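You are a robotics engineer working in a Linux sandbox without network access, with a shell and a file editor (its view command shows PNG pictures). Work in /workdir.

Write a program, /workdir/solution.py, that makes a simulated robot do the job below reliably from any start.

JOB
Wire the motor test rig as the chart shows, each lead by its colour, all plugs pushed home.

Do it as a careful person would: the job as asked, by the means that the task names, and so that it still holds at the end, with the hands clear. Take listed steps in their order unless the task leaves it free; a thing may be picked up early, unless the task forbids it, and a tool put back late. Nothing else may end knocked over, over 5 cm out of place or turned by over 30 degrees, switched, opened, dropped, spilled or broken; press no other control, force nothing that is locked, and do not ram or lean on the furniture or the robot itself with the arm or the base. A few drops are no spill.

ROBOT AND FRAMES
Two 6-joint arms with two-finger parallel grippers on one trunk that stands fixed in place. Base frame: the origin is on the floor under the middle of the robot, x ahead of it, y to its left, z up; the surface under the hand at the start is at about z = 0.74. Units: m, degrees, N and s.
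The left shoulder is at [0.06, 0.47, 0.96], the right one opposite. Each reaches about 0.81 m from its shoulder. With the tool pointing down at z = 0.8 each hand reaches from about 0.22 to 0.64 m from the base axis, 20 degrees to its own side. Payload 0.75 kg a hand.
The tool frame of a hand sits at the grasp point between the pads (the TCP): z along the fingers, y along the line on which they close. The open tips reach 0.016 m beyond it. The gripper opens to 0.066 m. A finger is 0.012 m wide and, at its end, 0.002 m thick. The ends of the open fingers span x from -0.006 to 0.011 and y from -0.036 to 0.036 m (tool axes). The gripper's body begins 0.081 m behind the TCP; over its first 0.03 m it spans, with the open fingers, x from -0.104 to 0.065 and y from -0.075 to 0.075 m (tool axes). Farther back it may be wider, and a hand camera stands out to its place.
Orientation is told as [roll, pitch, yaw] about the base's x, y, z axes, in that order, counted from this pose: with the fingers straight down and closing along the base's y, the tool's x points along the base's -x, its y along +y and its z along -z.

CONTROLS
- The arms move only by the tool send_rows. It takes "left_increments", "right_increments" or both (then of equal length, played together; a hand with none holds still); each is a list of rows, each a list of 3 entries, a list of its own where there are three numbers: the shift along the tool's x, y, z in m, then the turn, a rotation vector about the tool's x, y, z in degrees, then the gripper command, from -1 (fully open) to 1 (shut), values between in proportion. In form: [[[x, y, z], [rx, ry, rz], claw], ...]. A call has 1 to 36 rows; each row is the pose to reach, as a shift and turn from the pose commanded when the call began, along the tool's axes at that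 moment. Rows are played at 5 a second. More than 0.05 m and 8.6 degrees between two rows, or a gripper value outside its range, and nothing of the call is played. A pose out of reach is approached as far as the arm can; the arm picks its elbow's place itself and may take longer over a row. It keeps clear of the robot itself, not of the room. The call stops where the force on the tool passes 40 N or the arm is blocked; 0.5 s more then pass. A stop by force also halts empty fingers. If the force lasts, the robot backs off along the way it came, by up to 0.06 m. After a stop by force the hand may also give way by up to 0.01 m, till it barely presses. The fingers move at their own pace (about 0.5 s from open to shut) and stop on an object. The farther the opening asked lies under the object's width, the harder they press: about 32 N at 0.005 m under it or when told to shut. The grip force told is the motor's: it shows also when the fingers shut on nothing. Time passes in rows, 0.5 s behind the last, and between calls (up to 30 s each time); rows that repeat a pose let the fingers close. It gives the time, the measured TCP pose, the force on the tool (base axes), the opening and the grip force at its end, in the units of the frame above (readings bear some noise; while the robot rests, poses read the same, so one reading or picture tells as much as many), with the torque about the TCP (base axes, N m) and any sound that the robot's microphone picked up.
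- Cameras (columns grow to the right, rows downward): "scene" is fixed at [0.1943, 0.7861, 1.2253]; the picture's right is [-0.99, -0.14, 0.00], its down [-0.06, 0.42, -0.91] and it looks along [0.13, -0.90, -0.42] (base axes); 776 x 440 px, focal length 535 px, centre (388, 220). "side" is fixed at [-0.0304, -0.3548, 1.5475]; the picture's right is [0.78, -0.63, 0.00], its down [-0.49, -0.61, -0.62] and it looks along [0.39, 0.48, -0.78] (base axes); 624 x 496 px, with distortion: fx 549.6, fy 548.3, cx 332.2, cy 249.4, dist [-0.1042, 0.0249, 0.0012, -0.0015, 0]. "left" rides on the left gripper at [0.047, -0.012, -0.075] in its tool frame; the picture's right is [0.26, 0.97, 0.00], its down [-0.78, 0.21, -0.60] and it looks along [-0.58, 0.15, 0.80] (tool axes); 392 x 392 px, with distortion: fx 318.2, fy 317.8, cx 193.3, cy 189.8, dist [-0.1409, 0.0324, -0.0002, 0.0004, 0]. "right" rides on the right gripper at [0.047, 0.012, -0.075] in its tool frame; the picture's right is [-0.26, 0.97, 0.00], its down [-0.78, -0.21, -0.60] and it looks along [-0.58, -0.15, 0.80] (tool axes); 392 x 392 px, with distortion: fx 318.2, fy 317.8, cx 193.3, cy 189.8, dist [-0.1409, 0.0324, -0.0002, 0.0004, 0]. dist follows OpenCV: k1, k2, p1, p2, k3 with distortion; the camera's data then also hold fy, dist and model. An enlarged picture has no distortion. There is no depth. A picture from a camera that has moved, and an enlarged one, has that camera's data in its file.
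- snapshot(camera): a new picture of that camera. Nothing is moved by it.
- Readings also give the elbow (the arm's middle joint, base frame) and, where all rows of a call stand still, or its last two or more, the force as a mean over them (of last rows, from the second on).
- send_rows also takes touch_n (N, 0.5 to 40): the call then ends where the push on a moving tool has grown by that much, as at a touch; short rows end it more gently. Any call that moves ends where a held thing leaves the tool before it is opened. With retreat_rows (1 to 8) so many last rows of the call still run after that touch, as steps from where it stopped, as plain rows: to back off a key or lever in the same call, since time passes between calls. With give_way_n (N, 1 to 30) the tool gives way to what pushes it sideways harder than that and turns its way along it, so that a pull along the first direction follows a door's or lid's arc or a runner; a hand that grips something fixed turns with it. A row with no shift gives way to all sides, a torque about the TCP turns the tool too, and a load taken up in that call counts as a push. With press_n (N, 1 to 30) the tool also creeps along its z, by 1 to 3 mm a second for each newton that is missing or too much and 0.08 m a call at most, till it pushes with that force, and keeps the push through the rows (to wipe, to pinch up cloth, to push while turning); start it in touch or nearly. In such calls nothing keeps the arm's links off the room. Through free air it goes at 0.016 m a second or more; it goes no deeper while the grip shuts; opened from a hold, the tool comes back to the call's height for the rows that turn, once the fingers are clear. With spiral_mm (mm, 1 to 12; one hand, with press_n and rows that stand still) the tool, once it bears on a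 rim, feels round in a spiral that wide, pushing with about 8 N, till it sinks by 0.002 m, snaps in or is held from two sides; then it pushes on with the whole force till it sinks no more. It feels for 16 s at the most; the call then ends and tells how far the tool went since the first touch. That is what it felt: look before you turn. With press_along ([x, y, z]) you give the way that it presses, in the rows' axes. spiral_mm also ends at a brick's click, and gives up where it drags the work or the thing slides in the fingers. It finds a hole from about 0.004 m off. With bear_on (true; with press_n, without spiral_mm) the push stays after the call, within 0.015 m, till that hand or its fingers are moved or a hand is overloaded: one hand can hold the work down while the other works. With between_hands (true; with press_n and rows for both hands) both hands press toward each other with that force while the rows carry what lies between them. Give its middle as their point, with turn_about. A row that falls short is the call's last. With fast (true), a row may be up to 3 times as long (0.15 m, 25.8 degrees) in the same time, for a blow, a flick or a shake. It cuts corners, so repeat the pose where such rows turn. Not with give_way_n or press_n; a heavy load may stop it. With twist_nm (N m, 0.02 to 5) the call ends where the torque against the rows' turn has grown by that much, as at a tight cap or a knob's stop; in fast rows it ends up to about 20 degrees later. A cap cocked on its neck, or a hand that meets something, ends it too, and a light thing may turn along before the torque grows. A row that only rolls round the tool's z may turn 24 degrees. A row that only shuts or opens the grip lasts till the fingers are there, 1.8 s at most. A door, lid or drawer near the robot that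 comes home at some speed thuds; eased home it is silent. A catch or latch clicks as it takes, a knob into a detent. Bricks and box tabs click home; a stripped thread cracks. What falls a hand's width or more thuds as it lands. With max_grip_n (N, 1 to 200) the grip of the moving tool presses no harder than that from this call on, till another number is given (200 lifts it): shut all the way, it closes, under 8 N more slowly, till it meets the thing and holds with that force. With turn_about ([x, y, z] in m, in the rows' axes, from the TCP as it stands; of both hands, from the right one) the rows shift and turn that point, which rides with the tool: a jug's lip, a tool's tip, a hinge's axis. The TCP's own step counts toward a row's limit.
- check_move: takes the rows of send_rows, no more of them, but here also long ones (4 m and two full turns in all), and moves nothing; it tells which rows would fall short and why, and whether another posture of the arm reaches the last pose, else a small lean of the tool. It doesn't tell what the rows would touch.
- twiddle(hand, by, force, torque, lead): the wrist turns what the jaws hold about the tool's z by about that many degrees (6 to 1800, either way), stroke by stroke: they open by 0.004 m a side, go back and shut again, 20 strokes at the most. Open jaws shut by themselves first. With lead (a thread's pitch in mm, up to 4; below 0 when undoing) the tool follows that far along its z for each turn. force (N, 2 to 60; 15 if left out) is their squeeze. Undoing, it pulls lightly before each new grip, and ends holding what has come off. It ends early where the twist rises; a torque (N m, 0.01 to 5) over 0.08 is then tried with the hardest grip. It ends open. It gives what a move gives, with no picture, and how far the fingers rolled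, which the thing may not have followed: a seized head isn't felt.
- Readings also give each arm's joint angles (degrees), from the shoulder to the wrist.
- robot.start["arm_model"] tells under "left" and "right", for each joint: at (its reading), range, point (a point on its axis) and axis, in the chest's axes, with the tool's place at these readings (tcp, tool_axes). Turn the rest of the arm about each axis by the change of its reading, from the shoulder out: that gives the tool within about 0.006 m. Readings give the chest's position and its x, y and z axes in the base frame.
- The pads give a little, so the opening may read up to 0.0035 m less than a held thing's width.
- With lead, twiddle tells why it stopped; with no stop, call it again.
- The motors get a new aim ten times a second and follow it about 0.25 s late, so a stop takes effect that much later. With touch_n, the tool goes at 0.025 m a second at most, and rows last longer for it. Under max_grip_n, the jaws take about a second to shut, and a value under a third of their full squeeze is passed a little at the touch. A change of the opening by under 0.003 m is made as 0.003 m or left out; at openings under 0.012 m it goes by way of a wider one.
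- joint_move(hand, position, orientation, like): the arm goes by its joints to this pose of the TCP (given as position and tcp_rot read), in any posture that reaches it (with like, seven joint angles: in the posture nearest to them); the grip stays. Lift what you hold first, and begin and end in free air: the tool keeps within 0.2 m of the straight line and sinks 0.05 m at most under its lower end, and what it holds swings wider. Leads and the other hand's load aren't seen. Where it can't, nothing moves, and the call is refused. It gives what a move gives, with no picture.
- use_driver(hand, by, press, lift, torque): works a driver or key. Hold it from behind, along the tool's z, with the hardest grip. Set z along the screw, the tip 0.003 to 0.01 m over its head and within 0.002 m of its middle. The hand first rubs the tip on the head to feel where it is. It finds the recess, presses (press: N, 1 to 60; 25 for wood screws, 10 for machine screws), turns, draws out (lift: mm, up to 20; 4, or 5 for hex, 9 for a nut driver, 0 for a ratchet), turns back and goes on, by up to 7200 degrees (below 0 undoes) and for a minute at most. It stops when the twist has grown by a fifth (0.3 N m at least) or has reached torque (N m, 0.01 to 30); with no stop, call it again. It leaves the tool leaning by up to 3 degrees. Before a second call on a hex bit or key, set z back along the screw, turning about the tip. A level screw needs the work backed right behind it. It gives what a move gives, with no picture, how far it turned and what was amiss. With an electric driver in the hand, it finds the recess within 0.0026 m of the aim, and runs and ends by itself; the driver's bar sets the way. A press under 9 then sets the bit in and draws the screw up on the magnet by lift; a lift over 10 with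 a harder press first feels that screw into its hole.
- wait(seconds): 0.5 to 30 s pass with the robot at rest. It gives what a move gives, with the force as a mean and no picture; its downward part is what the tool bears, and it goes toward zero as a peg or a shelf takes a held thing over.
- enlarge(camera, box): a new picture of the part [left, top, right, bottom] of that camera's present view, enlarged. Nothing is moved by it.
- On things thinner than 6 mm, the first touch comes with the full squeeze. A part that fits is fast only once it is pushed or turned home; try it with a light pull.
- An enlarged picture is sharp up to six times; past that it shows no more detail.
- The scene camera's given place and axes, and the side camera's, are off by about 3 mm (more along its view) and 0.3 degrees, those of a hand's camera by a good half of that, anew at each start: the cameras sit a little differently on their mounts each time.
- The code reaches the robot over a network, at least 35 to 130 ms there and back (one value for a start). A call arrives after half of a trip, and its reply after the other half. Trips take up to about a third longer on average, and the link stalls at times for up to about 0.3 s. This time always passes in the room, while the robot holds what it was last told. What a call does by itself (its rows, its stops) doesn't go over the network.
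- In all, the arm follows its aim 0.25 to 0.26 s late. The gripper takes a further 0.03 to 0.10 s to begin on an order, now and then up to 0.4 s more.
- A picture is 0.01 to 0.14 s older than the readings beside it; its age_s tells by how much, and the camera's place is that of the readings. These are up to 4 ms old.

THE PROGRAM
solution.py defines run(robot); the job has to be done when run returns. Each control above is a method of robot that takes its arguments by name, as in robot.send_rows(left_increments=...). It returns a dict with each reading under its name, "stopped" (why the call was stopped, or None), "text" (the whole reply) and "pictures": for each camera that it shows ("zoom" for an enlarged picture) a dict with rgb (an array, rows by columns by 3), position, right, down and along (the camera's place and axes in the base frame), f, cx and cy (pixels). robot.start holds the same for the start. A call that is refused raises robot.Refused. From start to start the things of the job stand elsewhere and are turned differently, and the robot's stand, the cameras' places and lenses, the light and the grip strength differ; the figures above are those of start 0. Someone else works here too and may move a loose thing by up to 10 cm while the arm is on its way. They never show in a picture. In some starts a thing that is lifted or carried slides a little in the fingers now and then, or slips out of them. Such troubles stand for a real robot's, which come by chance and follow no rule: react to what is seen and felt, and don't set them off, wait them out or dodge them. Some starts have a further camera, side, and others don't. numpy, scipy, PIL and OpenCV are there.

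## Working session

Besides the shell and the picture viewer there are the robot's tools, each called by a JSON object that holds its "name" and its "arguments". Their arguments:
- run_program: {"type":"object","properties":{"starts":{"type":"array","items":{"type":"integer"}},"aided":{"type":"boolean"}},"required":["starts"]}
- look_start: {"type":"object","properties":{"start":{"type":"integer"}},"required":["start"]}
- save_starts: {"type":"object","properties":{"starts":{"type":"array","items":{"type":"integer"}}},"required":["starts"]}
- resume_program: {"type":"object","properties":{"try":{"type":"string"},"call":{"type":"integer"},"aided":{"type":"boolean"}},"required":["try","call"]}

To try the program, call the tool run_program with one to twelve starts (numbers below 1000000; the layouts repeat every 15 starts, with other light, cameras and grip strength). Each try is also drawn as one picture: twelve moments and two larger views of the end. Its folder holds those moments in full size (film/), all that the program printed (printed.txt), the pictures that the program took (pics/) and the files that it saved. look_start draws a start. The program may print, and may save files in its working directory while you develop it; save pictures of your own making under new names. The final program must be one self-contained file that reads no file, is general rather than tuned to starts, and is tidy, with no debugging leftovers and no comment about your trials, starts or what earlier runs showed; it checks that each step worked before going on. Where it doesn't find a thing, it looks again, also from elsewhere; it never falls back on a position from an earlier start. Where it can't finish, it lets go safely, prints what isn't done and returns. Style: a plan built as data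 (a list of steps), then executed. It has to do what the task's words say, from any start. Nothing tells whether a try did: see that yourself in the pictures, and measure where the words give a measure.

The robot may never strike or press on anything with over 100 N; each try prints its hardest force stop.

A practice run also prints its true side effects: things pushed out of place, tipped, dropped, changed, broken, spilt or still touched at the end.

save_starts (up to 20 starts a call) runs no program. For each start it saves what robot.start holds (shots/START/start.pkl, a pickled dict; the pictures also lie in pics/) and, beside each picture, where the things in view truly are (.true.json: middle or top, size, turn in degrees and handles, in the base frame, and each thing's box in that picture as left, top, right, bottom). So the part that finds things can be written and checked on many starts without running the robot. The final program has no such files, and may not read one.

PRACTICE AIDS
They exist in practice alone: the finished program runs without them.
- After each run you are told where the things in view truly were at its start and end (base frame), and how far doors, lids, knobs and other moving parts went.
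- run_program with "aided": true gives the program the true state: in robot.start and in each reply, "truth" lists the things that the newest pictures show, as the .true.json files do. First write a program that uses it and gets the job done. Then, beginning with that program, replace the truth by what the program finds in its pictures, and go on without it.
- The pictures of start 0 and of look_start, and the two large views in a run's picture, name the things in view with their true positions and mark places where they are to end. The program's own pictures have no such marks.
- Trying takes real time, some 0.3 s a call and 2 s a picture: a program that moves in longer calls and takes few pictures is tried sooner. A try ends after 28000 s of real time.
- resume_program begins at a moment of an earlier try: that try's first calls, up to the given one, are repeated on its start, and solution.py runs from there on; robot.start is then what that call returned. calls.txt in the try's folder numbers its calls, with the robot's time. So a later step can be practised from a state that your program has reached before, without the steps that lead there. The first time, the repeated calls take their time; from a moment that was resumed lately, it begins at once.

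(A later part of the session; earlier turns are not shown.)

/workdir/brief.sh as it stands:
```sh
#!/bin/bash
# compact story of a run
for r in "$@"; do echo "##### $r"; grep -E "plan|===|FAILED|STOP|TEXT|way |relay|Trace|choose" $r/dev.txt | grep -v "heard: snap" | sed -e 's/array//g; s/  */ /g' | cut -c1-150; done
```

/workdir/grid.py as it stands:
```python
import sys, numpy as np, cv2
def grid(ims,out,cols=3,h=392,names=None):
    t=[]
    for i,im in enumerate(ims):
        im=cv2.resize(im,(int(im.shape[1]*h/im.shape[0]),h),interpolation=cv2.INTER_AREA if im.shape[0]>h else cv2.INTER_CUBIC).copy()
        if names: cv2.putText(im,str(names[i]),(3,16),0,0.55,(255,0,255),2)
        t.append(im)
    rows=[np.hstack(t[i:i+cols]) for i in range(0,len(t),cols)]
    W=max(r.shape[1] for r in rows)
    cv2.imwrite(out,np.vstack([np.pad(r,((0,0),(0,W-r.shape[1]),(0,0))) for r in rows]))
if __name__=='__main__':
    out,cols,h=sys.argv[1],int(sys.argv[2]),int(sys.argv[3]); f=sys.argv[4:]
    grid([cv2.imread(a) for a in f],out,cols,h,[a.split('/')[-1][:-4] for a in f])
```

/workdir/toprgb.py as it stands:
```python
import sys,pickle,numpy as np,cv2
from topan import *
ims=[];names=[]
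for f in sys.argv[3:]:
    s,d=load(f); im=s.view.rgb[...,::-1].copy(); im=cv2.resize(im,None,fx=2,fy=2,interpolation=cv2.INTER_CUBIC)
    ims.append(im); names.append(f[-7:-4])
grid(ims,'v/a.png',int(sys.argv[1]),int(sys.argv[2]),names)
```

View /workdir/v/a.png

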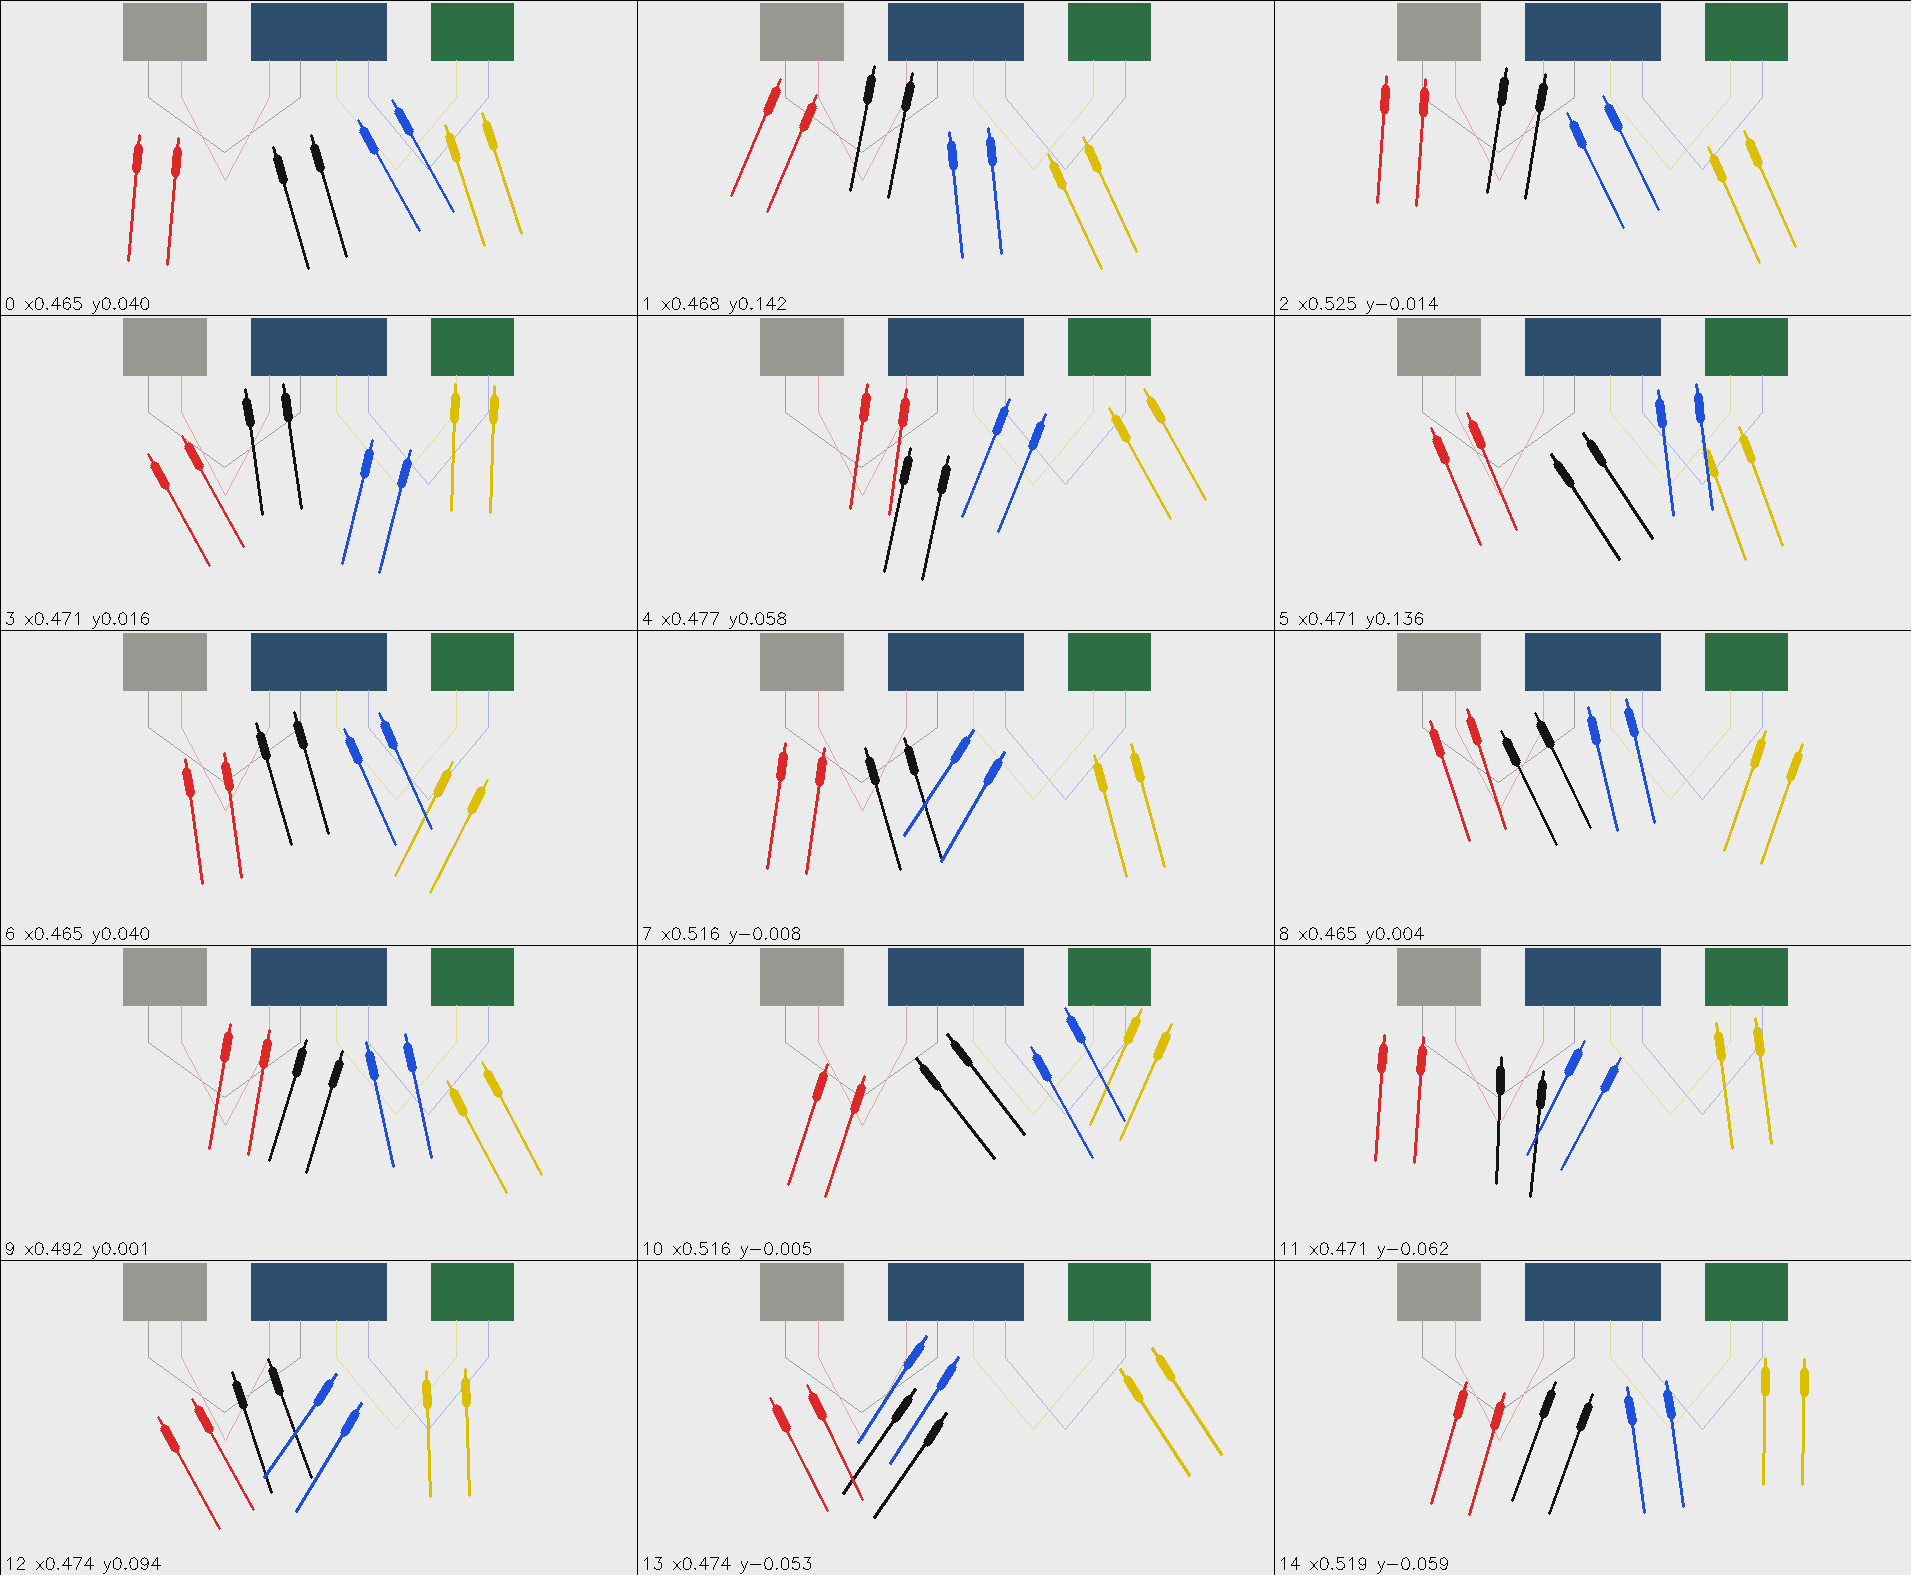

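```bash
cd /workdir && for r in runs/012_*; do echo $r $(ls $r | tr '\n' ' ') $(ls $r/tops | tr '\n' ' '); done; ls runs/014_start12/tops | head -20 | tr '\n' ' '; ./brief.sh runs/014_start12 runs/014_start0
```

```text
runs/012_start10 calls.txt dev.txt film film.png fits log.pkl pics printed.txt scan.pkl solution.py
runs/012_start11 calls.txt dev.txt film film.png fits log.pkl pics printed.txt scan.pkl solution.py
runs/012_start3 calls.txt dev.txt film film.png fits log.pkl pics printed.txt scan.pkl solution.py
runs/012_start5 calls.txt dev.txt film film.png fits log.pkl pics printed.txt scan.pkl solution.py
runs/012_start6 calls.txt dev.txt film film.png fits log.pkl pics printed.txt scan.pkl solution.py
runs/012_start8 calls.txt dev.txt film film.png fits log.pkl pics printed.txt scan.pkl solution.py
025.pkl 025.png 027.pkl 027.png 030.pkl 030.png 032.pkl 032.png 034.pkl 034.png 036.pkl 036.png 038.pkl 038.png 070.pkl 070.png 072.pkl 072.png 074.pkl 074.png ##### runs/014_start12
[ 36 50s] plan ['0 V', 'IN -', 'IN +', '+12 V', 'OUT A', 'M 1', 'M 2', 'OUT B']
[ 36 50s] === connect black 0 V
[ 38 64s] choose ('7.8', 'left', 'tilt 35', ([-3. , 0. , -1.1])) 18
[ 68 104s] === connect black IN -
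[ 86 140s] choose ('3.6', 'left', 'tilt 20', ([-3. , 0. , -2.3])) 18
[116 182s] === connect red IN +
[118 185s] choose ('8.2', 'left', 'tilt 30', ([-3. , 0. , -1.5])) 18
[122 191s] way -0.015 0.0 [-0.027 0. ] risks [1. 0.0703] [1. 0.1136 0.04 0. 0. ]
[155 232s] === connect red +12 V
[157 235s] choose ('9.9', 'left', 'tilt 30', ([-3. , 0. , -1.5])) 18
[161 241s] way 0.0 0.0 [-0.024 0. ] risks [0. 0.] [0.361 0.3842 0. 0. 0. ]
[193 285s] === connect yellow OUT A
[196 291s] choose ('0.8', 'left', 'tilt 30', ([-3. , 0. , -1.5])) 18
[200 297s] way 0.0 0.0 [0. 0.] risks [0. 0.] [0. 0. 0. 0. 0.]
[234 341s] === connect yellow M 1
[237 347s] choose None 0
[237 347s] choose ('-1.7', 'right', 'tilt 0', ([ 2., 0., -4.])) 4
[247 363s] relay to [-100. -177.3 6. ] 0.0
[253 378s] choose None 0
[253 378s] choose None 6
[253 378s] choose None 6
[253 378s] choose None 6
[253 378s] choose None 6
[253 378s] choose None 6
[253 378s] choose None 6
[253 378s] choose None 6
[253 378s] choose None 6
[253 378s] choose None 6
[253 378s] choose None 6
[253 378s] choose None 6
[253 378s] choose None 6
[253 378s] choose None 6
[253 378s] choose None 6
[253 378s] choose None 6
[253 378s] choose None 6
[253 378s] choose None 6
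[253 378s] choose None 6
[253 378s] choose None 6
[253 378s] choose None 6
[253 378s] choose None 6
[253 378s] choose None 6
[253 378s] choose None 6
[253 378s] choose None 6
[253 378s] choose None 6
[253 378s] choose None 6
[253 378s] choose None 6
[253 378s] choose None 6
[253 378s] choose None 6
[253 378s] choose None 6
[253 378s] choose None 6
[253 378s] choose None 6
[253 378s] choose None 6
[253 378s] choose None 6
[253 378s] choose None 6
[253 378s] choose None 6
[253 378s] choose None 6
[253 378s] choose None 6
[253 378s] choose None 6
[253 378s] choose None 6
[253 378s] choose None 6
[253 378s] choose None 6
[253 378s] choose None 6
[253 378s] choose None 6
[253 378s] choose None 6
[253 378s] choose None 6
[253 378s] choose None 6
[253 378s] choose None 6
[253 378s] choose None 6
[253 378s] choose None 6
[253 378s] choose None 6
[253 378s] choose None 6
[253 378s] choose None 6
[253 378s] choose None 6
[253 378s] choose None 6
[253 378s] FAILED connect ['yellow', 'M 1'] the yellow plug lies where no hand can take it
[253 378s] === connect yellow M 1
[256 401s] choose None 0
[256 401s] choose None 6
[256 401s] choose None 6
[256 401s] choose None 6
[256 401s] choose None 6
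[256 401s] choose None 6
[256 401s] choose None 6
[256 401s] choose None 6
[256 401s] choose None 6
[256 401s] choose None 6
[256 401s] choose None 6
[256 401s] choose None 6
[256 401s] choose None 6
[256 401s] choose None 6
[256 401s] choose None 6
[256 401s] choose None 6
[256 401s] choose None 6
[256 401s] choose None 6
[256 401s] choose None 6
[256 401s] choose None 6
[256 401s] choose None 6
[256 401s] choose None 6
[256 401s] choose None 6
[256 401s] choose None 6
[256 401s] choose None 6
[256 401s] choose None 6
[256 401s] choose None 6
[256 401s] choose None 6
[256 401s] choose None 6
[256 401s] choose None 6
[256 401s] choose None 6
[256 401s] choose None 6
[256 401s] choose None 6
[256 401s] choose None 6
[256 401s] choose None 6
[256 401s] choose None 6
[256 401s] choose None 6
[256 401s] choose None 6
[256 401s] choose None 6
[256 401s] choose None 6
[256 401s] choose None 6
[256 401s] choose None 6
[256 401s] choose None 6
[256 401s] choose None 6
[256 401s] choose None 6
[256 401s] choose None 6
[256 401s] choose None 6
[256 401s] choose None 6
[256 401s] choose None 6
[256 401s] choose None 6
[256 401s] choose None 6
[256 401s] choose None 6
[256 401s] choose None 6
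[256 401s] choose None 6
[256 401s] choose None 6
[256 401s] choose None 6
[256 401s] FAILED connect ['yellow', 'M 1'] the yellow plug lies where no hand can take it
[256 401s] === connect yellow M 1
[258 423s] choose None 0
[258 423s] choose None 6
[258 423s] choose None 6
[258 423s] choose None 6
[258 423s] choose None 6
[258 423s] choose None 6
[258 423s] choose None 6
[258 423s] choose None 6
[258 423s] choose None 6
[258 423s] choose None 6
[258 423s] choose None 6
[258 423s] choose None 6
[258 423s] choose None 6
[258 423s] choose None 6
[258 423s] choose None 6
[258 423s] choose None 6
[258 423s] choose None 6
[258 423s] choose None 6
[258 423s] choose None 6
[258 423s] choose None 6
[258 423s] choose None 6
[258 423s] choose None 6
[258 423s] choose None 6
[258 423s] choose None 6
[258 423s] choose None 6
[258 423s] choose None 6
[258 423s] choose None 6
[258 423s] choose None 6
[258 423s] choose None 6
[258 423s] choose None 6
[258 423s] choose None 6
[258 423s] choose None 6
[258 423s] choose None 6
[258 423s] choose None 6
[258 423s] choose None 6
[258 423s] choose None 6
[258 423s] choose None 6
[258 423s] choose None 6
[258 423s] choose None 6
[258 423s] choose None 6
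[258 423s] choose None 6
[258 423s] choose None 6
[258 423s] choose None 6
[258 423s] choose None 6
[258 423s] choose None 6
[258 423s] choose None 6
[258 423s] choose None 6
[258 423s] choose None 6
[258 423s] choose None 6
[258 423s] choose None 6
[258 423s] choose None 6
[258 423s] choose None 6
[258 423s] choose None 6
[258 423s] choose None 6
[258 423s] choose None 6
[258 423s] choose None 6
[258 423s] FAILED connect ['yellow', 'M 1'] the yellow plug lies where no hand can take it
[258 423s] === connect blue M 2
[261 448s] choose None 18
[261 448s] choose ('5.9', 'left', 'tilt 20', ([-3. , 0. , -2.3])) 15
[265 456s] way -0.03 0.0 [-0.03 0. ] risks [0.8605 0.0456] [0.0921 0.0867 0.0945 0. 0. ]
[279 471s] relay to [-100. -86.6 6. ] 0.0
[285 482s] choose ('10.0', 'right', 'tilt 30', ([-3. , 0. , -1.5])) 18
[318 529s] === connect blue OUT B
[322 536s] choose ('-0.2', 'left', 'tilt 20', ([-3. , 0. , -2.3])) 18
[326 542s] way -0.03 -0.015 [-0.054 -0.015] risks [1. 0.] [1. 1. 0. 0. 1.]
[332 552s] FAILED connect ['blue', 'OUT B'] the blue plug is not where it was seen
[335 556s] === connect blue OUT B
[344 577s] choose ('3.9', 'left', 'tilt 20', ([ 2. , 0. , -2.3])) 18
[348 584s] way -0.045 0.0 [-0.069 0. ] risks [1. 0.] [1. 1. 0.7783 1. 1. ]
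[418 675s] === connect yellow M 1
[423 688s] choose None 9
[423 688s] choose ('-1.9', 'left', 'tilt 30', ([-3. , 0. , -1.5])) 12
[427 695s] way 0.0 0.0 [-0.024 0. ] risks [0. 0.] [1. 1. 0. 0. 0.]
[435 708s] FAILED connect ['yellow', 'M 1'] the yellow plug is not where it was seen
[437 712s] === connect yellow M 1
[443 727s] choose None 9
[443 727s] choose ('-2.1', 'left', 'tilt 30', ([-3. , 0. , -1.5])) 12
[447 733s] way 0.0 0.0 [-0.024 0. ] risks [0. 0.] [1. 1. 0. 0. 0.]
[459 752s] relay to [-100. -158.4 6. ] 0.0
[467 773s] choose ('-2.0', 'right', 'tilt 20', ([-3. , 0. , -2.3])) 18
[471 778s] way -0.06 0.0 [-0.096 0. ] risks [1. 0.0987] [1. 1. 0.615 0. 0. ]
[474 784s] FAILED connect ['yellow', 'M 1'] the yellow plug is not where it was seen
[474 784s] === connect yellow M 1
[477 790s] choose ('-1.4', 'right', 'tilt 20', ([-3. , 0. , -2.3])) 18
[481 795s] way -0.06 -0.015 [-0.072 -0.015] risks [1. 0.003] [1. 0.0032 0.0022 0.0021 0.0022]
[486 804s] FAILED connect ['yellow', 'M 1'] the yellow plug is not where it was seen
[519 842s] === connect yellow M 1
[524 854s] choose ('-1.3', 'right', 'tilt 20', ([-3. , 0. , -2.3])) 18
[529 861s] way -0.06 0.0 [-0.084 0. ] risks [1. 0.] [1. 1. 0. 0. 0.]
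[537 872s] FAILED connect ['yellow', 'M 1'] the yellow plug is not where it was seen
[539 875s] === connect yellow M 1
[541 880s] choose ('-0.1', 'right', 'tilt 20', ([-3. , 0. , -2.3])) 18
[545 886s] way -0.06 0.0 [-0.084 0. ] risks [1. 0.] [1. 1. 0. 0. 0.]
[552 896s] FAILED connect ['yellow', 'M 1'] the yellow plug is not where it was seen
[554 900s] === connect yellow M 1
[556 904s] choose ('0.1', 'right', 'tilt 20', ([-3. , 0. , -2.3])) 18
[560 910s] way -0.06 0.0 [-0.084 0. ] risks [1. 0.] [1. 1. 0. 0. 0.]
##### runs/014_start0
[ 36 49s] plan ['0 V', 'IN -', 'IN +', '+12 V', 'M 2', 'OUT B', 'OUT A', 'M 1']
[ 36 49s] === connect black 0 V
[ 38 63s] choose ('10.0', 'left', 'tilt 30', ([-3. , 0. , -1.5])) 18
[ 68 103s] === connect black IN -
[103 187s] choose ('8.9', 'left', 'tilt 30', ([-3. , 0. , -1.5])) 18
[136 242s] === connect red IN +
[138 245s] choose ('10.0', 'left', 'tilt 30', ([-3. , 0. , -1.5])) 18
[142 251s] way 0.0 0.0 [-0.012 0. ] risks [0. 0.] [1. 0.1274 0. 0. 0. ]
[172 293s] === connect red +12 V
[174 296s] choose ('9.8', 'left', 'tilt 30', ([-3. , 0. , -1.5])) 18
[178 301s] way 0.0 0.0 [-0.024 0. ] risks [0. 0.] [0.5216 0.4955 0. 0. 0. ]
[209 342s] === connect blue M 2
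[212 349s] choose ('9.6', 'right', 'tilt 30', ([-3. , 0. , -1.5])) 18
[216 354s] way 0.0 0.0 [-0.024 0. ] risks [0. 0.] [0.2898 0.2721 0. 0. 0. ]
[246 393s] === connect blue OUT B
[248 396s] choose ('8.1', 'right', 'tilt 25', ([-3. , 0. , -1.9])) 18
[253 403s] way 0.0 0.0 [-0.024 0. ] risks [0. 0.] [0.861 0.8679 0. 0. 0. ]
[282 445s] === connect yellow OUT A
[284 447s] choose ('2.7', 'right', 'tilt 30', ([-8. , 0. , -1.5])) 18
[288 454s] way -0.03 0.0 [-0.066 0. ] risks [1. 0.] [1. 1. 1. 0. 0.]
[301 471s] TEXT ["right hand out of reach, approached as far as the arm can: row 8 (row 8: the arm would meet the robot's body; short by 0.005 m and 0
[302 472s] TEXT ["right hand out of reach, approached as far as the arm can: row 1 (row 1: the arm would meet the robot's body; short by 0.008 m and 0
[303 472s] TEXT ["right hand out of reach, approached as far as the arm can: row 1 (row 1: the arm would meet the robot's body; short by 0.009 m and 0
[303 472s] FAILED connect ['yellow', 'OUT A'] the right arm does not get there
[304 473s] TEXT ["right hand out of reach, approached as far as the arm can: row 1 (row 1: the arm would meet the robot's body; short by 0.008 m and 0
[305 474s] TEXT ["right hand out of reach, approached as far as the arm can: row 1 (row 1: the arm would meet the robot's body; short by 0.006 m and 0
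[306 475s] TEXT ["right hand out of reach, approached as far as the arm can: row 1 (row 1: the arm would meet the robot's body; short by 0.007 m and 0
[308 477s] TEXT ["right hand out of reach, approached as far as the arm can: row 1 (row 1: the arm would meet the robot's body; short by 0.016 m and 0
[309 477s] TEXT ["right hand out of reach, approached as far as the arm can: row 1 (row 1: the arm would meet the robot's body; short by 0.015 m and 0
[310 478s] TEXT ["right hand out of reach, approached as far as the arm can: row 1 (row 1: the arm would meet the robot's body; short by 0.015 m and 0
[310 478s] === connect yellow OUT A
[312 481s] choose ('5.6', 'right', 'tilt 35', ([-3. , 0. , -1.1])) 18
[316 488s] way 0.0 0.0 [-0.012 0. ] risks [0. 0.] [1. 0.1179 0. 0. 0. ]
[320 494s] TEXT ["right hand out of reach, approached as far as the arm can: row 2 (row 2: the arm would meet the robot's body; short by 0.008 m and 0
[321 495s] TEXT ["right hand out of reach, approached as far as the arm can: row 1 (row 1: the arm would meet the robot's body; short by 0.007 m and 0
[322 496s] TEXT ["right hand out of reach, approached as far as the arm can: row 1 (row 1: the arm would meet the robot's body; short by 0.007 m and 0
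[322 496s] FAILED connect ['yellow', 'OUT A'] the right arm does not get there
[324 500s] === connect yellow OUT A
[326 503s] choose ('5.6', 'right', 'tilt 35', ([-3. , 0. , -1.1])) 18
[330 510s] way 0.0 0.0 [-0.012 0. ] risks [0. 0.] [1. 0.0055 0. 0. 0. ]
[334 516s] TEXT ["right hand out of reach, approached as far as the arm can: row 1 (row 1: the arm would meet the robot's body; short by 0.003 m and 0
[335 517s] TEXT ["right hand out of reach, approached as far as the arm can: row 1 (row 1: the arm would meet the robot's body; short by 0.008 m and 0
[336 518s] TEXT ["right hand out of reach, approached as far as the arm can: row 1 (row 1: the arm would meet the robot's body; short by 0.007 m and 0
[336 518s] FAILED connect ['yellow', 'OUT A'] the right arm does not get there
[338 522s] === connect yellow M 1
[340 525s] choose ('2.4', 'right', 'tilt 35', ([-3. , 0. , -1.1])) 18
[344 532s] way 0.0 0.0 [-0.024 0. ] risks [0. 0.] [1. 0.8559 0. 0. 0. ]
[406 608s] === connect yellow OUT A
[411 618s] choose ('4.0', 'right', 'tilt 40', ([-3. , 0. , -0.8])) 18
[416 627s] way -0.06 0.0 [-0.06 0. ] risks [1. 0.] [0. 0. 0. 0. 0.]
[431 649s] TEXT ['right hand out of reach, approached as far as the arm can: row 5 (row 5: joint 4, 6 at its end (1 is at the shoulder); short by 0.00
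[432 650s] TEXT ['right hand out of reach, approached as far as the arm can: row 1 (row 1: joint 4, 6 at its end (1 is at the shoulder); short by 0.01
[433 650s] TEXT ['right hand out of reach, approached as far as the arm can: row 1 (row 1: joint 4, 6 at its end (1 is at the shoulder); short by 0.01
[433 650s] FAILED connect ['yellow', 'OUT A'] the right arm does not get there
[434 652s] TEXT ['right hand out of reach, approached as far as the arm can: row 2 (row 2: joint 4, 6 at its end (1 is at the shoulder); short by 0.00
[435 653s] TEXT ['right hand out of reach, approached as far as the arm can: row 3 (row 3: joint 4, 6 at its end (1 is at the shoulder); short by 0.00
[441 665s] === connect yellow OUT A
[443 670s] choose ('5.2', 'right', 'tilt 30', ([-3. , 0. , -1.5])) 18
[447 676s] way -0.015 0.0 [-0.015 0. ] risks [0.8208 0.0329] [0.05 0.0053 0.0053 0. 0. ]ls: cannot access 'runs/012_start10/tops': No such file or directory
ls: cannot access 'runs/012_start11/tops': No such file or directory
ls: cannot access 'runs/012_start3/tops': No such file or directory
ls: cannot access 'runs/012_start5/tops': No such file or directory
ls: cannot access 'runs/012_start6/tops': No such file or directory
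ls: cannot access 'runs/012_start8/tops': No such file or directory
```

```bash
cd /workdir && sed -i 's/| cut -c1-150; done/| cut -c1-150 | uniq; done/' brief.sh; python3 toprgb.py 4 470 runs/014_start12/tops/{030,032,086,118,196,237,253,261,322,423,467,556}.pkl
```

```text
(no output)
```

View /workdir/v/a.png

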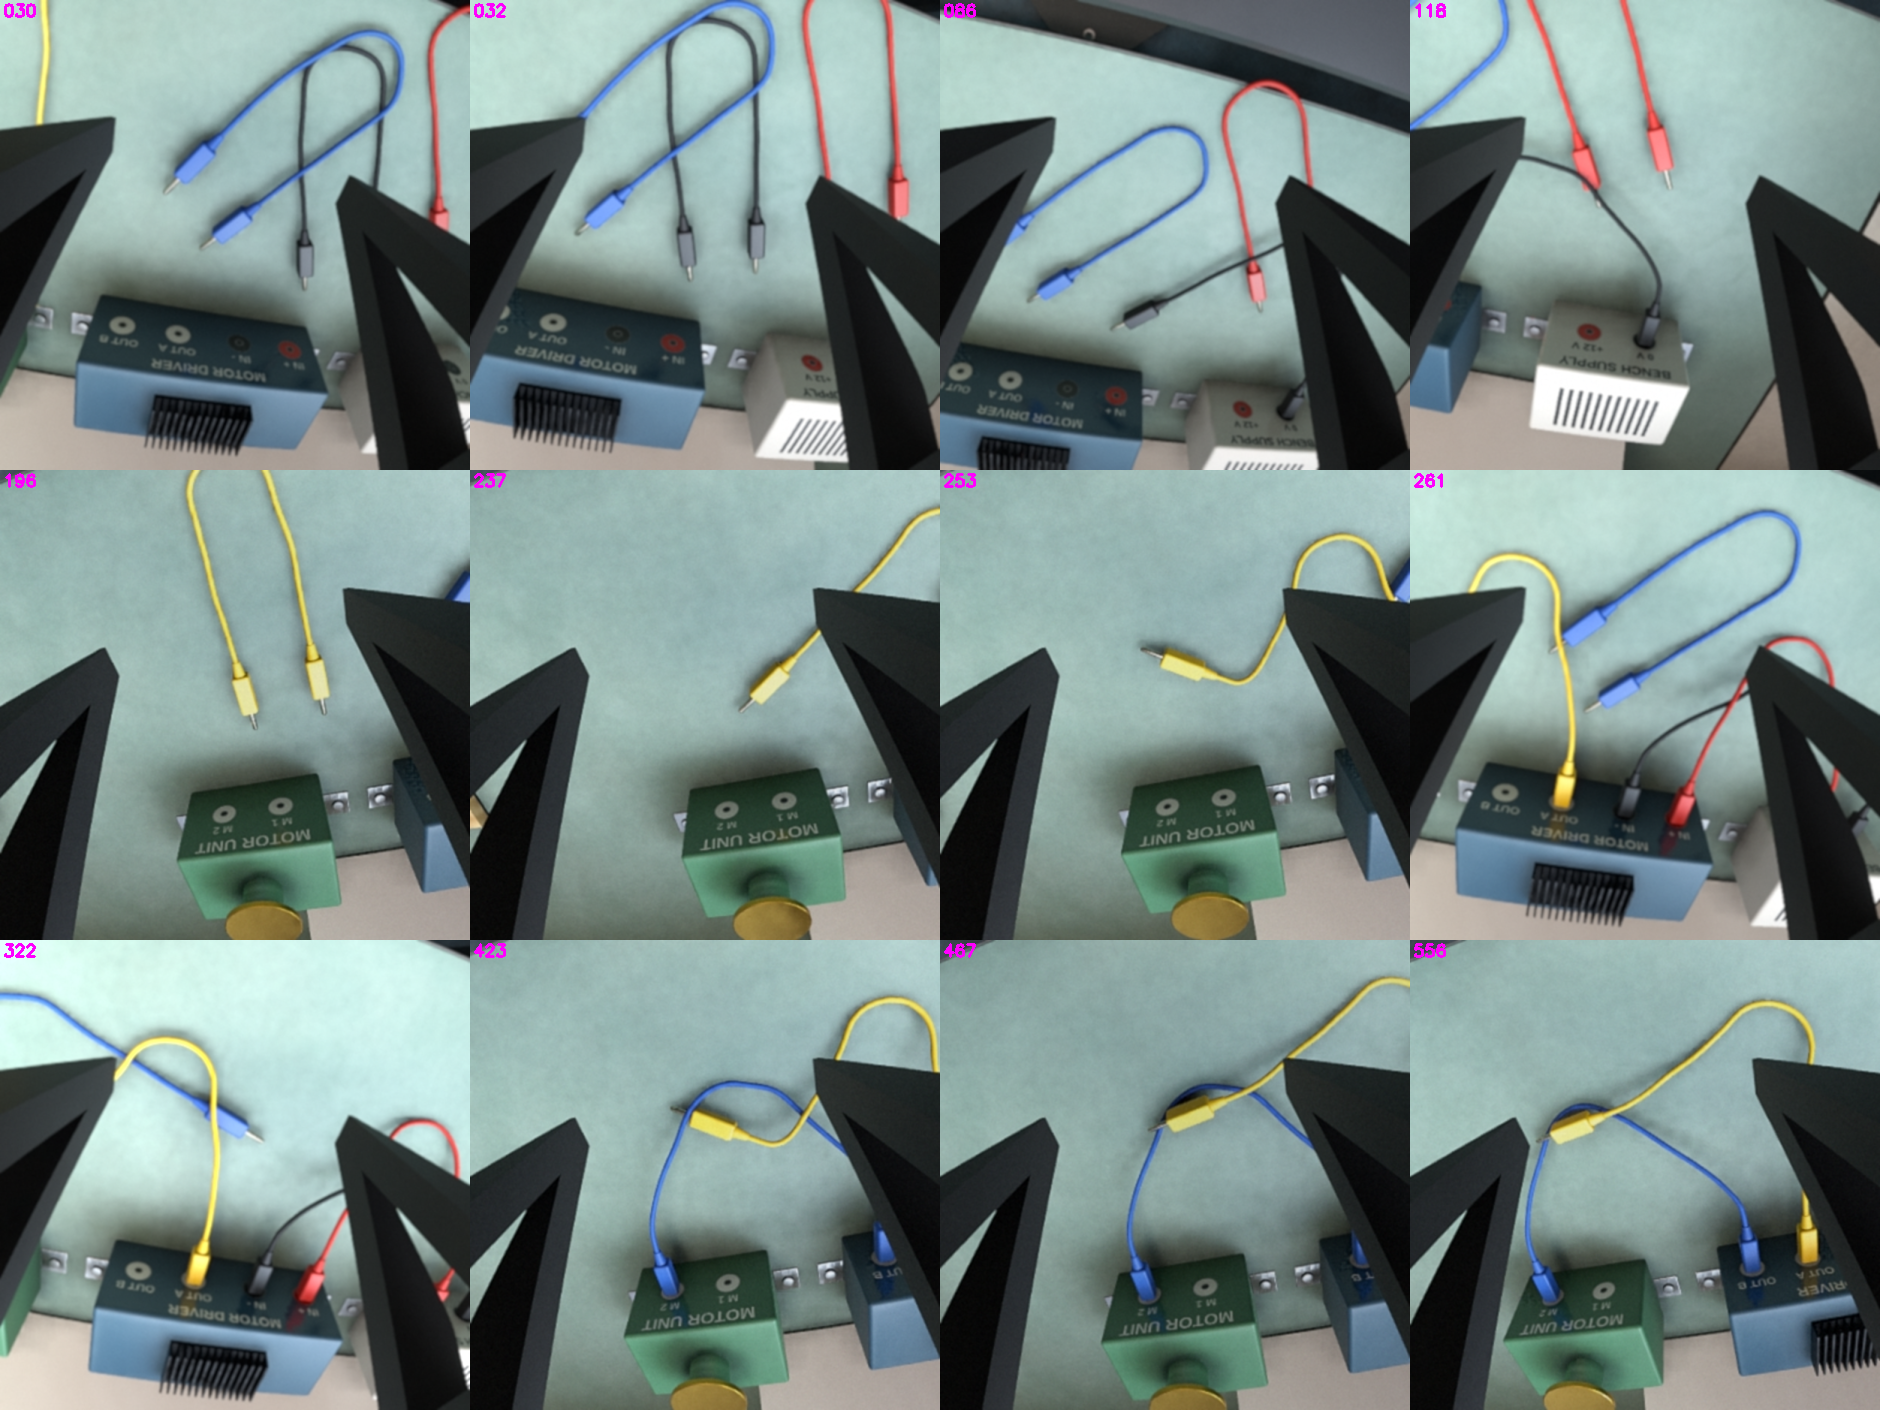

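```bash
cd /workdir && sed -n '/\[234 /,/\[253 /p' runs/014_start12/dev.txt | cut -c1-170; grep -E "^\[(253|423|467|47[0-9]|48[0-9]) " runs/014_start12/dev.txt | grep -v choose | cut -c1-170 | head -40
```

```text
[234   341s]    go left [-51.5 -24.7 100.7] miss [1.1 1.3 2.7] mm [-0.4 -0.1  0.1] deg [ 59.  36.  85. -35.  48.  80.] [ 1.8 -2.5 -0.6]
[234   341s] === connect yellow M 1
[236   347s]    go right [-170.  -191.5  170. ] miss [-1.2  5.6  0.4] mm [ 0.7 -0.1 -0. ] deg [53. 24. 87.  8. 77. 50.] [-2.3 -2.5  0. ]
[237   347s]    fit 237_123_box 0.93 of 194 
[237   347s]    cand yellow [ -88.5 -177. ] -56 blob 1.10 [0.64 0.66] TRUE[ 0  1 -2] 178
[237   347s]    cand yellow [-147.   -94.5] -44 blob 0.45 [0.37 0.23] TRUE[-57  83  -2] 10
[237   347s]    cand yellow [-172.5  -64.5] 124 blob 0.41 [0.41 0.13] TRUE[-85 115  -2] 179
[237   347s] choose None 0
[237   347s] choose ('-1.7', 'right', 'tilt 0', array([ 2.,  0., -4.])) 4
[238   355s]    go right [ -88.9 -173.2   79. ] miss [ 2.8 -1.3  3.7] mm [ 0.3 -0.3  0.3] deg [ 51.  39.  79.  -0.  64. -75.] [-0.4  1.   0.6]
[239   355s]    fit 239_124_box 0.00 of 0 
[240   355s]    fit 240_125_box 0.00 of 0 
[240   355s]    fit 240_126_plug 0.67 of 141 [78  9  8]/[80 27 34]
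[240   355s]   lying 0.67 tint 0.75 [-1.7  0.   0.2] mm [-0.4  0.8  1.6] deg z 6.2 TRUE[-1  1 -2] 180
[241   357s]    go right [ -90.7 -173.2   41.2] miss [0.1 1.5 2.5] mm [ 0.2 -0.3 -0.1] deg [ 50.  43.  80.   0.  59. -77.] [0.3 1.2 1.5]
[242   357s]    fit 242_127_box 0.00 of 0 
[243   357s]    fit 243_128_box 0.00 of 0 
[243   357s]    fit 243_129_plug 0.67 of 166 [97  9  5]/[98 29 39]
[243   357s]   lying 0.67 tint 0.76 [0.1 0.2 0.1] mm [-0.7  0.4 -0. ] deg z 6.3 TRUE[-1  1 -2] 180
[244   359s]    go right [ -90.6 -173.    19.3] miss [-0.1  2.   1.1] mm [ 0.4 -0.1 -0.1] deg [ 51.  45.  80.  -0.  56. -77.] [-1.1 -1.6  0.6]
[245   360s]   width 0.0109
[246   363s]    go right [ -90.4 -174.8   48. ] miss [ 0.1 -0.8  3.6] mm [ 0.2 -0.1  0.2] deg [ 51.  42.  80.  -0.  59. -77.] [ 1.3  1.1 -1.2]
[247   363s]    fit 247_130_box 0.00 of 0 
[247   363s]    fit 247_131_plug 0.41 of 144 [51  6  2]/[54 32 58]
[247   363s]    fit 247_132_plug 0.49 of 139 [33 14 21]/[53 26 60]
[247   363s]   held 0.49 [ 3.2 -0.4  0.6] mm [0.1 7.2 1.1] deg TRUE[-1  2 -3] -178
[247   363s] relay to [-100.  -177.3    6. ] 0.0
[248   371s]    go right [ -95.  -177.3   53. ] miss [-1.3 -1.7 -5. ] mm [-0.7  0.6 -0.2] deg [51. 40. 82. -0. 59. 49.] [1.5 1.  2.3]
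[249   372s]    go right [ -95.  -177.3   20. ] miss [0.8 0.7 0.8] mm [ 0.3 -0.3 -0.1] deg [51. 44. 82.  0. 55. 49.] [ 0.5 -1.1  1. ]
[251   376s]    go right [ -95.4 -177.6   78. ] miss [1.2 0.5 0.9] mm [ 0.2 -0.3  0.1] deg [51. 38. 81.  0. 63. 50.] [ 0.6  0.9 -1.5]
[252   378s]    go right [-170.  -177.3  170. ] miss [-5.  -0.3 -1.4] mm [-0.2  0.3 -0.1] deg [54. 26. 82.  8. 78. 51.] [ 0.8  1.  -0.8]
[253   378s]    fit 253_133_box 0.92 of 207 
[253   378s]    fit 253_133_box 0.92 of 207 
[253   378s]    cand yellow [-102.  -190.5] -124 blob 1.30 [0.83 0.64] TRUE[ 2  0 -4] 0
[253   378s]    cand yellow [-153.   -61.5] -152 blob 0.48 [0.3  0.18] TRUE[-46 128  -4] -24
[253   378s]    cand yellow [ -87. -144.] -44 blob 0.47 [0.39 0.24] TRUE[14 46 -4] 81
[253   378s] FAILED connect ['yellow', 'M 1'] the yellow plug lies where no hand can take it
[253   378s] === connect yellow M 1
[423   688s]    fit 423_231_box 0.91 of 205 
[423   688s]    cand yellow [-117. -168.] -124 blob 1.29 [0.82 0.55] TRUE[ 0  0 -5] -4
[423   688s]    cand yellow [-67.5 -12. ] 8 blob 0.51 [0.21 0.34] TRUE[-54  14 -31] -171
[423   688s]    cand yellow [-166.5  -63. ] 140 blob 0.48 [0.32 0.11 0.33 0.22] TRUE[-43 105  -5] -101
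[423   688s]    cand yellow [-108. -105.] -32 blob 0.47 [ 0.33  0.23  0.35 -0.15] TRUE[ 7 62 -5] 87
[467   773s]    fit 467_253_box 0.89 of 204 
[467   773s]    cand yellow [-126.  -166.5] -80 blob 1.29 [0.65 0.45] TRUE[ 2  0 -8] -4
[467   773s]    cand yellow [-157.5  -73.5] -52 blob 0.49 [0.24 0.23] TRUE[-28  93  -8] 23
[467   773s]    cand yellow [-135. -114.] 100 blob 0.45 [0.52 0.57] TRUE[-9 53 -8] -9
[467   773s]    cand yellow [-180.  -36.] 116 blob 0.45 [0.17 0.13] TRUE[-48 128  -8] -169
[470   778s]    go right [-120.  -215.5  170. ] miss [ 0.4 -2.4  6.8] mm [-0.2 -0.6  0.5] deg [47. 27. 82.  8. 79. 44.] [ 1.9  3.5 -1.1]
[471   778s]    fit 471_255_box 0.87 of 162 
[471   778s] way -0.06 0.0 [-0.096  0.   ] risks [1.     0.0987] [1.    1.    0.615 0.    0.   ]
[472   784s]    go right [-140.7  -80.1   81.1] miss [-3.   1.1  1.6] mm [ 0.2  0.1 -0.1] deg [ 65.  70.  20. -12. 108. 143.] [ 0.2 -0.4  1. ]
[473   784s]    fit 473_256_box 0.00 of 0 
[474   784s]    fit 474_257_box 0.00 of 0 
[474   784s]    fit 474_258_plug 0.47 of 80 [26  2 10]/[49 10 21]
[474   784s]   lying 0.47 tint 0.86 [-3.   0.7  0. ] mm [0.2 0.2 5.7] deg z 6.0 TRUE[-1  1 -8] 2
[474   784s] FAILED connect ['yellow', 'M 1'] the yellow plug is not where it was seen
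[474   784s] === connect yellow M 1
[475   789s]    go right [-170.  -103.7  170. ] miss [ 4.5 -1.  10.4] mm [ 1.1 -0.4  0.5] deg [60. 40. 61.  9. 86. 58.] [ 1.6  4.1 -0.5]
[476   790s]    go right [-170.  -103.7  170. ] miss [ 0.8 -1.5 -2.4] mm [-0.5  0.2 -0. ] deg [59. 38. 61.  9. 86. 57.] [ 1.4  3.5 -0.2]
[477   790s]    fit 477_259_box 0.90 of 229 
[477   790s]    cand yellow [-126. -168.] -80 blob 1.28 [0.66 0.53] TRUE[ 2 -1 -8] -6
[477   790s]    cand yellow [-178.5  -49.5] 128 blob 0.49 [0.22 0.29] TRUE[-50 113  -8] 23
[477   790s]    cand yellow [-135. -117.] 100 blob 0.47 [0.3  0.18] TRUE[-10  47  -8] 178
[477   790s]    cand yellow [-180.   -31.5] 112 blob 0.42 [0.28 0.18] TRUE[-48 131  -8] -172
[478   793s]    go right [-190.   -96.7  170. ] miss [-2.2  0.7 -0.6] mm [-0.2  0.2 -0.4] deg [61. 38. 63.  9. 85. 59.] [1.8 4.7 0.4]
[479   793s]    fit 479_260_box 0.95 of 221 
[480   795s]    go right [-120.  -216.7  170. ] miss [-0.2 -1.5 -2.6] mm [-0.2 -0.1  0.2] deg [47. 26. 82.  8. 80. 44.] [ 1.1  1.7 -0.4]
[481   795s]    fit 481_261_box 0.86 of 157 
[481   795s] way -0.06 -0.015 [-0.072 -0.015] risks [1.    0.003] [1.     0.0032 0.0022 0.0021 0.0022]
[482   800s]    go right [-152.3  -82.9   81.1] miss [-2.7  3.4  2. ] mm [ 0.5 -0.3 -0.1] deg [ 65.  65.  30. -11. 103. 146.] [ 0.1 -3.1  1.2]
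[483   802s]    go right [-150.6  -95.8   45.4] miss [-0.9 -0.6  1.4] mm [0.1 0.2 0.1] deg [ 65.  63.  40. -11.  94. 148.] [ 1.7  5.7 -1. ]
```

```bash
cd /workdir && p(){ awk -v a=$2 -v b=$3 '{n=substr($0,2,3)+0} n>=a && n<=b && /cand/ {if(n!=last){print; last=n}}' $1/dev.txt | sed 's/  */ /g' | cut -c1-150; }; p runs/014_start0 69 103; echo; p runs/014_start12 69 86; echo; p runs/014_start13 71 99;  ls runs/014_start0/tops | tr '\n' ' ' | sed 's/[0-9]*.png//g' | cut -c1-400
```

```text
[ 70 105s] cand black [-150. 52.5] -88 blob 0.87 [0.56 0.43] TRUE[-6 -1 -1] -4
[ 72 109s] cand black [-151.5 60. ] -88 blob 0.85 [0.42 0.4 0.43 0.31] TRUE[-6 -1 -1] -5
[ 74 113s] cand black [-151.5 57. ] -88 blob 0.83 [0.48 0.39 0.48 0.29] TRUE[-7 -1 0] -5
[ 76 118s] cand black [-151.5 58.5] -88 blob 0.82 [0.46 0.38 0.43 0.36] TRUE[-7 -1 0] -5
[ 79 127s] cand black [-151.5 58.5] -88 blob 0.82 [0.46 0.38 0.43 0.36] TRUE[-7 -1 0] -5
[ 82 135s] cand black [-151.5 58.5] -88 blob 0.82 [0.46 0.38 0.43 0.36] TRUE[-7 -1 -1] -5
[ 85 142s] cand black [-151.5 58.5] -88 blob 0.82 [0.46 0.38 0.43 0.36] TRUE[-7 -1 -1] -5
[ 89 151s] cand black [-151.5 58.5] -88 blob 0.87 [0.46 0.38 0.43 0.36 0.53 0.36] TRUE[-7 -1 0] -4
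[ 91 156s] cand black [-151.5 55.5] -88 blob 0.86 [ 0.44 0.37 0.46 0.43 0.44 -0.15 0.56 0.42 0.38 0.53] TRUE[-7 -1 0] -4
[ 93 161s] cand black [-273. 268.5] -96 blob 0.99 [0.34 0.17] TRUE[-131 213 -1] -14
[ 96 170s] cand black [-273. 268.5] -96 blob 0.99 [0.34 0.17] TRUE[-131 213 -1] -14
[ 99 178s] cand black [-273. 366.] 72 blob 0.97 [0.42 0.14] TRUE[-263 137 -29] 72
[103 187s] cand black [-273. 366.] 72 blob 0.97 [0.42 0.14] TRUE[-263 137 -29] 72

[ 70 107s] cand black [-78. 72.] -52 blob 0.97 [0.4 0.33] TRUE[-3 -1 -1] -5
[ 72 110s] cand black [-78. 72.] -52 blob 0.98 [0.4 0.33 0.38 0.41] TRUE[-2 -1 -1] 171
[ 74 113s] cand black [-78. 72.] -52 blob 0.96 [0.4 0.33 0.38 0.41] TRUE[-2 -1 -1] 171
[ 76 118s] cand black [-76.5 70.5] -52 blob 0.99 [ 0.45 0.42 0.41 0.39 0. -0.15] TRUE[-2 -2 -1] -4
[ 78 122s] cand black [-76.5 70.5] -52 blob 0.99 [ 0.45 0.42 0.41 0.39 0. -0.15] TRUE[-2 -1 -2] -4
[ 81 130s] cand black [-76.5 70.5] -52 blob 0.99 [ 0.45 0.42 0.41 0.39 0. -0.15] TRUE[-2 -2 -2] -4
[ 83 133s] cand black [-76.5 70.5] -52 blob 0.99 [ 0.45 0.42 0.41 0.39 0. -0.15] TRUE[-2 -2 -2] -4
[ 86 140s] cand black [-78. 72.] -52 blob 1.00 [0.4 0.33 0.38 0.41 0.59 0.32] TRUE[-8 -1 -2] -5

[ 72 114s] cand yellow [ -90. -205.5] -68 blob 0.67 [0.51 0.32] TRUE[-3 -2 -1] -3
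[ 74 117s] cand yellow [ -90. -205.5] -68 blob 0.61 [0.51 0.32 0.6 0.32] TRUE[ 1 1 -1] -3
[ 76 121s] cand yellow [ -90. -205.5] -68 blob 0.63 [0.51 0.32 0.6 0.32 0.62 0.4 ] TRUE[ 1 1 -1] -5
[ 78 126s] cand yellow [ -90. -205.5] -68 blob 0.63 [0.51 0.32 0.6 0.32 0.62 0.4 ] TRUE[ 1 1 -1] -5
[ 80 130s] cand yellow [ -90. -205.5] -68 blob 0.63 [0.51 0.32 0.6 0.32 0.62 0.4 ] TRUE[ 1 1 -1] -5
[ 83 139s] cand yellow [ -90. -205.5] -68 blob 0.63 [0.51 0.32 0.6 0.32 0.62 0.4 ] TRUE[ 1 1 -1] -5
[ 85 144s] cand yellow [ -90. -205.5] -68 blob 0.63 [0.51 0.32 0.6 0.32 0.62 0.4 ] TRUE[ 1 1 -1] -5
[ 88 151s] cand yellow [ -90. -205.5] -68 blob 0.70 [0.51 0.32 0.6 0.32 0.62 0.4 0.5 0.34] TRUE[ 1 1 -1] -5
[ 90 156s] cand yellow [ -90. -205.5] -68 blob 0.75 [0.51 0.32 0.6 0.32 0.62 0.4 0.5 0.34 0.51 0.3 ] TRUE[ 1 1 -1] -5
[ 92 161s] cand yellow [ -90. -205.5] -68 blob 0.77 [0.51 0.32 0.6 0.32 0.62 0.4 0.5 0.34 0.51 0.3 ] TRUE[ 1 1 -1] -5
[ 94 166s] cand yellow [ -90. -205.5] -68 blob 0.77 [0.51 0.32 0.6 0.32 0.62 0.4 0.5 0.34 0.51 0.3 ] TRUE[ 1 1 -1] -5
[ 97 175s] cand yellow [ -90. -205.5] -68 blob 0.77 [0.51 0.32 0.6 0.32 0.62 0.4 0.5 0.34 0.51 0.3 ] TRUE[ 1 1 -1] -5
[ 99 181s] cand yellow [ -90. -205.5] -68 blob 0.77 [0.51 0.32 0.6 0.32 0.62 0.4 0.5 0.34 0.51 0.3 ] TRUE[ 1 1 -1] -5
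025.pkl  027.pkl  029.pkl  032.pkl  034.pkl  036.pkl  038.pkl  070.pkl  072.pkl  074.pkl  076.pkl  079.pkl  082.pkl  085.pkl  089.pkl  091.pkl  093.pkl  096.pkl  099.pkl  103.pkl  138.pkl  140.pkl  142.pkl  174.pkl  176.pkl  178.pkl  212.pkl  214.pkl  216.pkl  248.pkl  250.pkl  253.pkl  284.pkl  286.pkl  288.pkl  312.pkl  314.pkl  316.pkl  326.pkl  328.pkl  330.pkl  340.pkl  342.pkl  344.pkl  409.
```

```bash
cd /workdir && for a in "0 104 113" "12 87 95" "13 105 116" "12 472 488" "13 333 346"; do set -- $a; awk -v a=$2 -v b=$3 '{n=substr($0,2,3)+0} n>=a && n<=b && /lying|held|width/' runs/014_start$1/dev.txt | sed 's/  */ /g' | cut -c1-150; echo; done; f(){ ls runs/014_start$1/fits/*plug.jpg | awk -F/ -v a=$2 -v b=$3 '{n=substr($4,1,3)+0} n>=a && n<=b' | head -4; }; python3 grid.py v/a.png 4 400 $(f 0 104 113) $(f 12 87 97) $(f 13 105 118) $(f 12 472 540)
```

```text
[108 200s] lying 0.97 tint 0.97 [ 1.3 -0.6 -1.4] mm [-0.5 -0.8 4.3] deg z 4.6 TRUE[-5 -2 -2] 0
[112 204s] lying 0.95 tint 0.96 [0.6 0.3 0.8] mm [-0.7 0.2 -0.2] deg z 5.4 TRUE[-4 -1 -1] -0

[ 89 147s] lying 0.81 tint 0.97 [ 8.1 -0.1 -1.2] mm [ 0.4 -1.1 5.9] deg z 4.8 TRUE[ 1 -1 -3] 1
[ 93 152s] lying 0.85 tint 0.97 [-0.7 0.3 0.1] mm [-1.2 -0.2 -0.2] deg z 4.9 TRUE[ 0 -1 -3] 1
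[ 95 155s] width 0.0109

[107 197s] lying 0.93 tint 0.54 [ 1.5 -1.6 0.3] mm [-0.2 -0.5 5.2] deg z 6.3 TRUE[ 2 0 -2] 0
[111 201s] lying 0.97 tint 0.90 [-0.1 -0.3 0.2] mm [-0.2 -0.5 0. ] deg z 6.5 TRUE[ 2 0 -1] 0
[114 203s] lying 0.92 tint 0.95 [-0.3 0.5 0. ] mm [-0.3 -0.4 0.1] deg z 6.5 TRUE[ 2 0 -1] 0
[116 207s] width 0.0109

[474 784s] lying 0.47 tint 0.86 [-3. 0.7 0. ] mm [0.2 0.2 5.7] deg z 6.0 TRUE[-1 1 -8] 2
[486 804s] lying 0.48 tint 0.49 [-8.4 5.3 -3.1] mm [ 1.5 -0.1 -10.7] deg z 2.9 TRUE[ -2 15 -10] -12

[335 680s] lying 0.53 tint 0.42 [0.2 1.5 0.6] mm [-0.2 -0.4 0.3] deg z 6.6 TRUE[-2 1 -5] -180
[339 686s] lying 0.54 tint 0.40 [ 0.3 -0.5 -0.4] mm [-0.1 -0.4 0.1] deg z 6.2 TRUE[-2 0 -5] -180
[342 688s] lying 0.53 tint 0.42 [1.9 1.2 1.7] mm [ 0. -1.1 0.8] deg z 7.9 TRUE[ 0 1 -3] -179
[344 692s] width 0.0109
```

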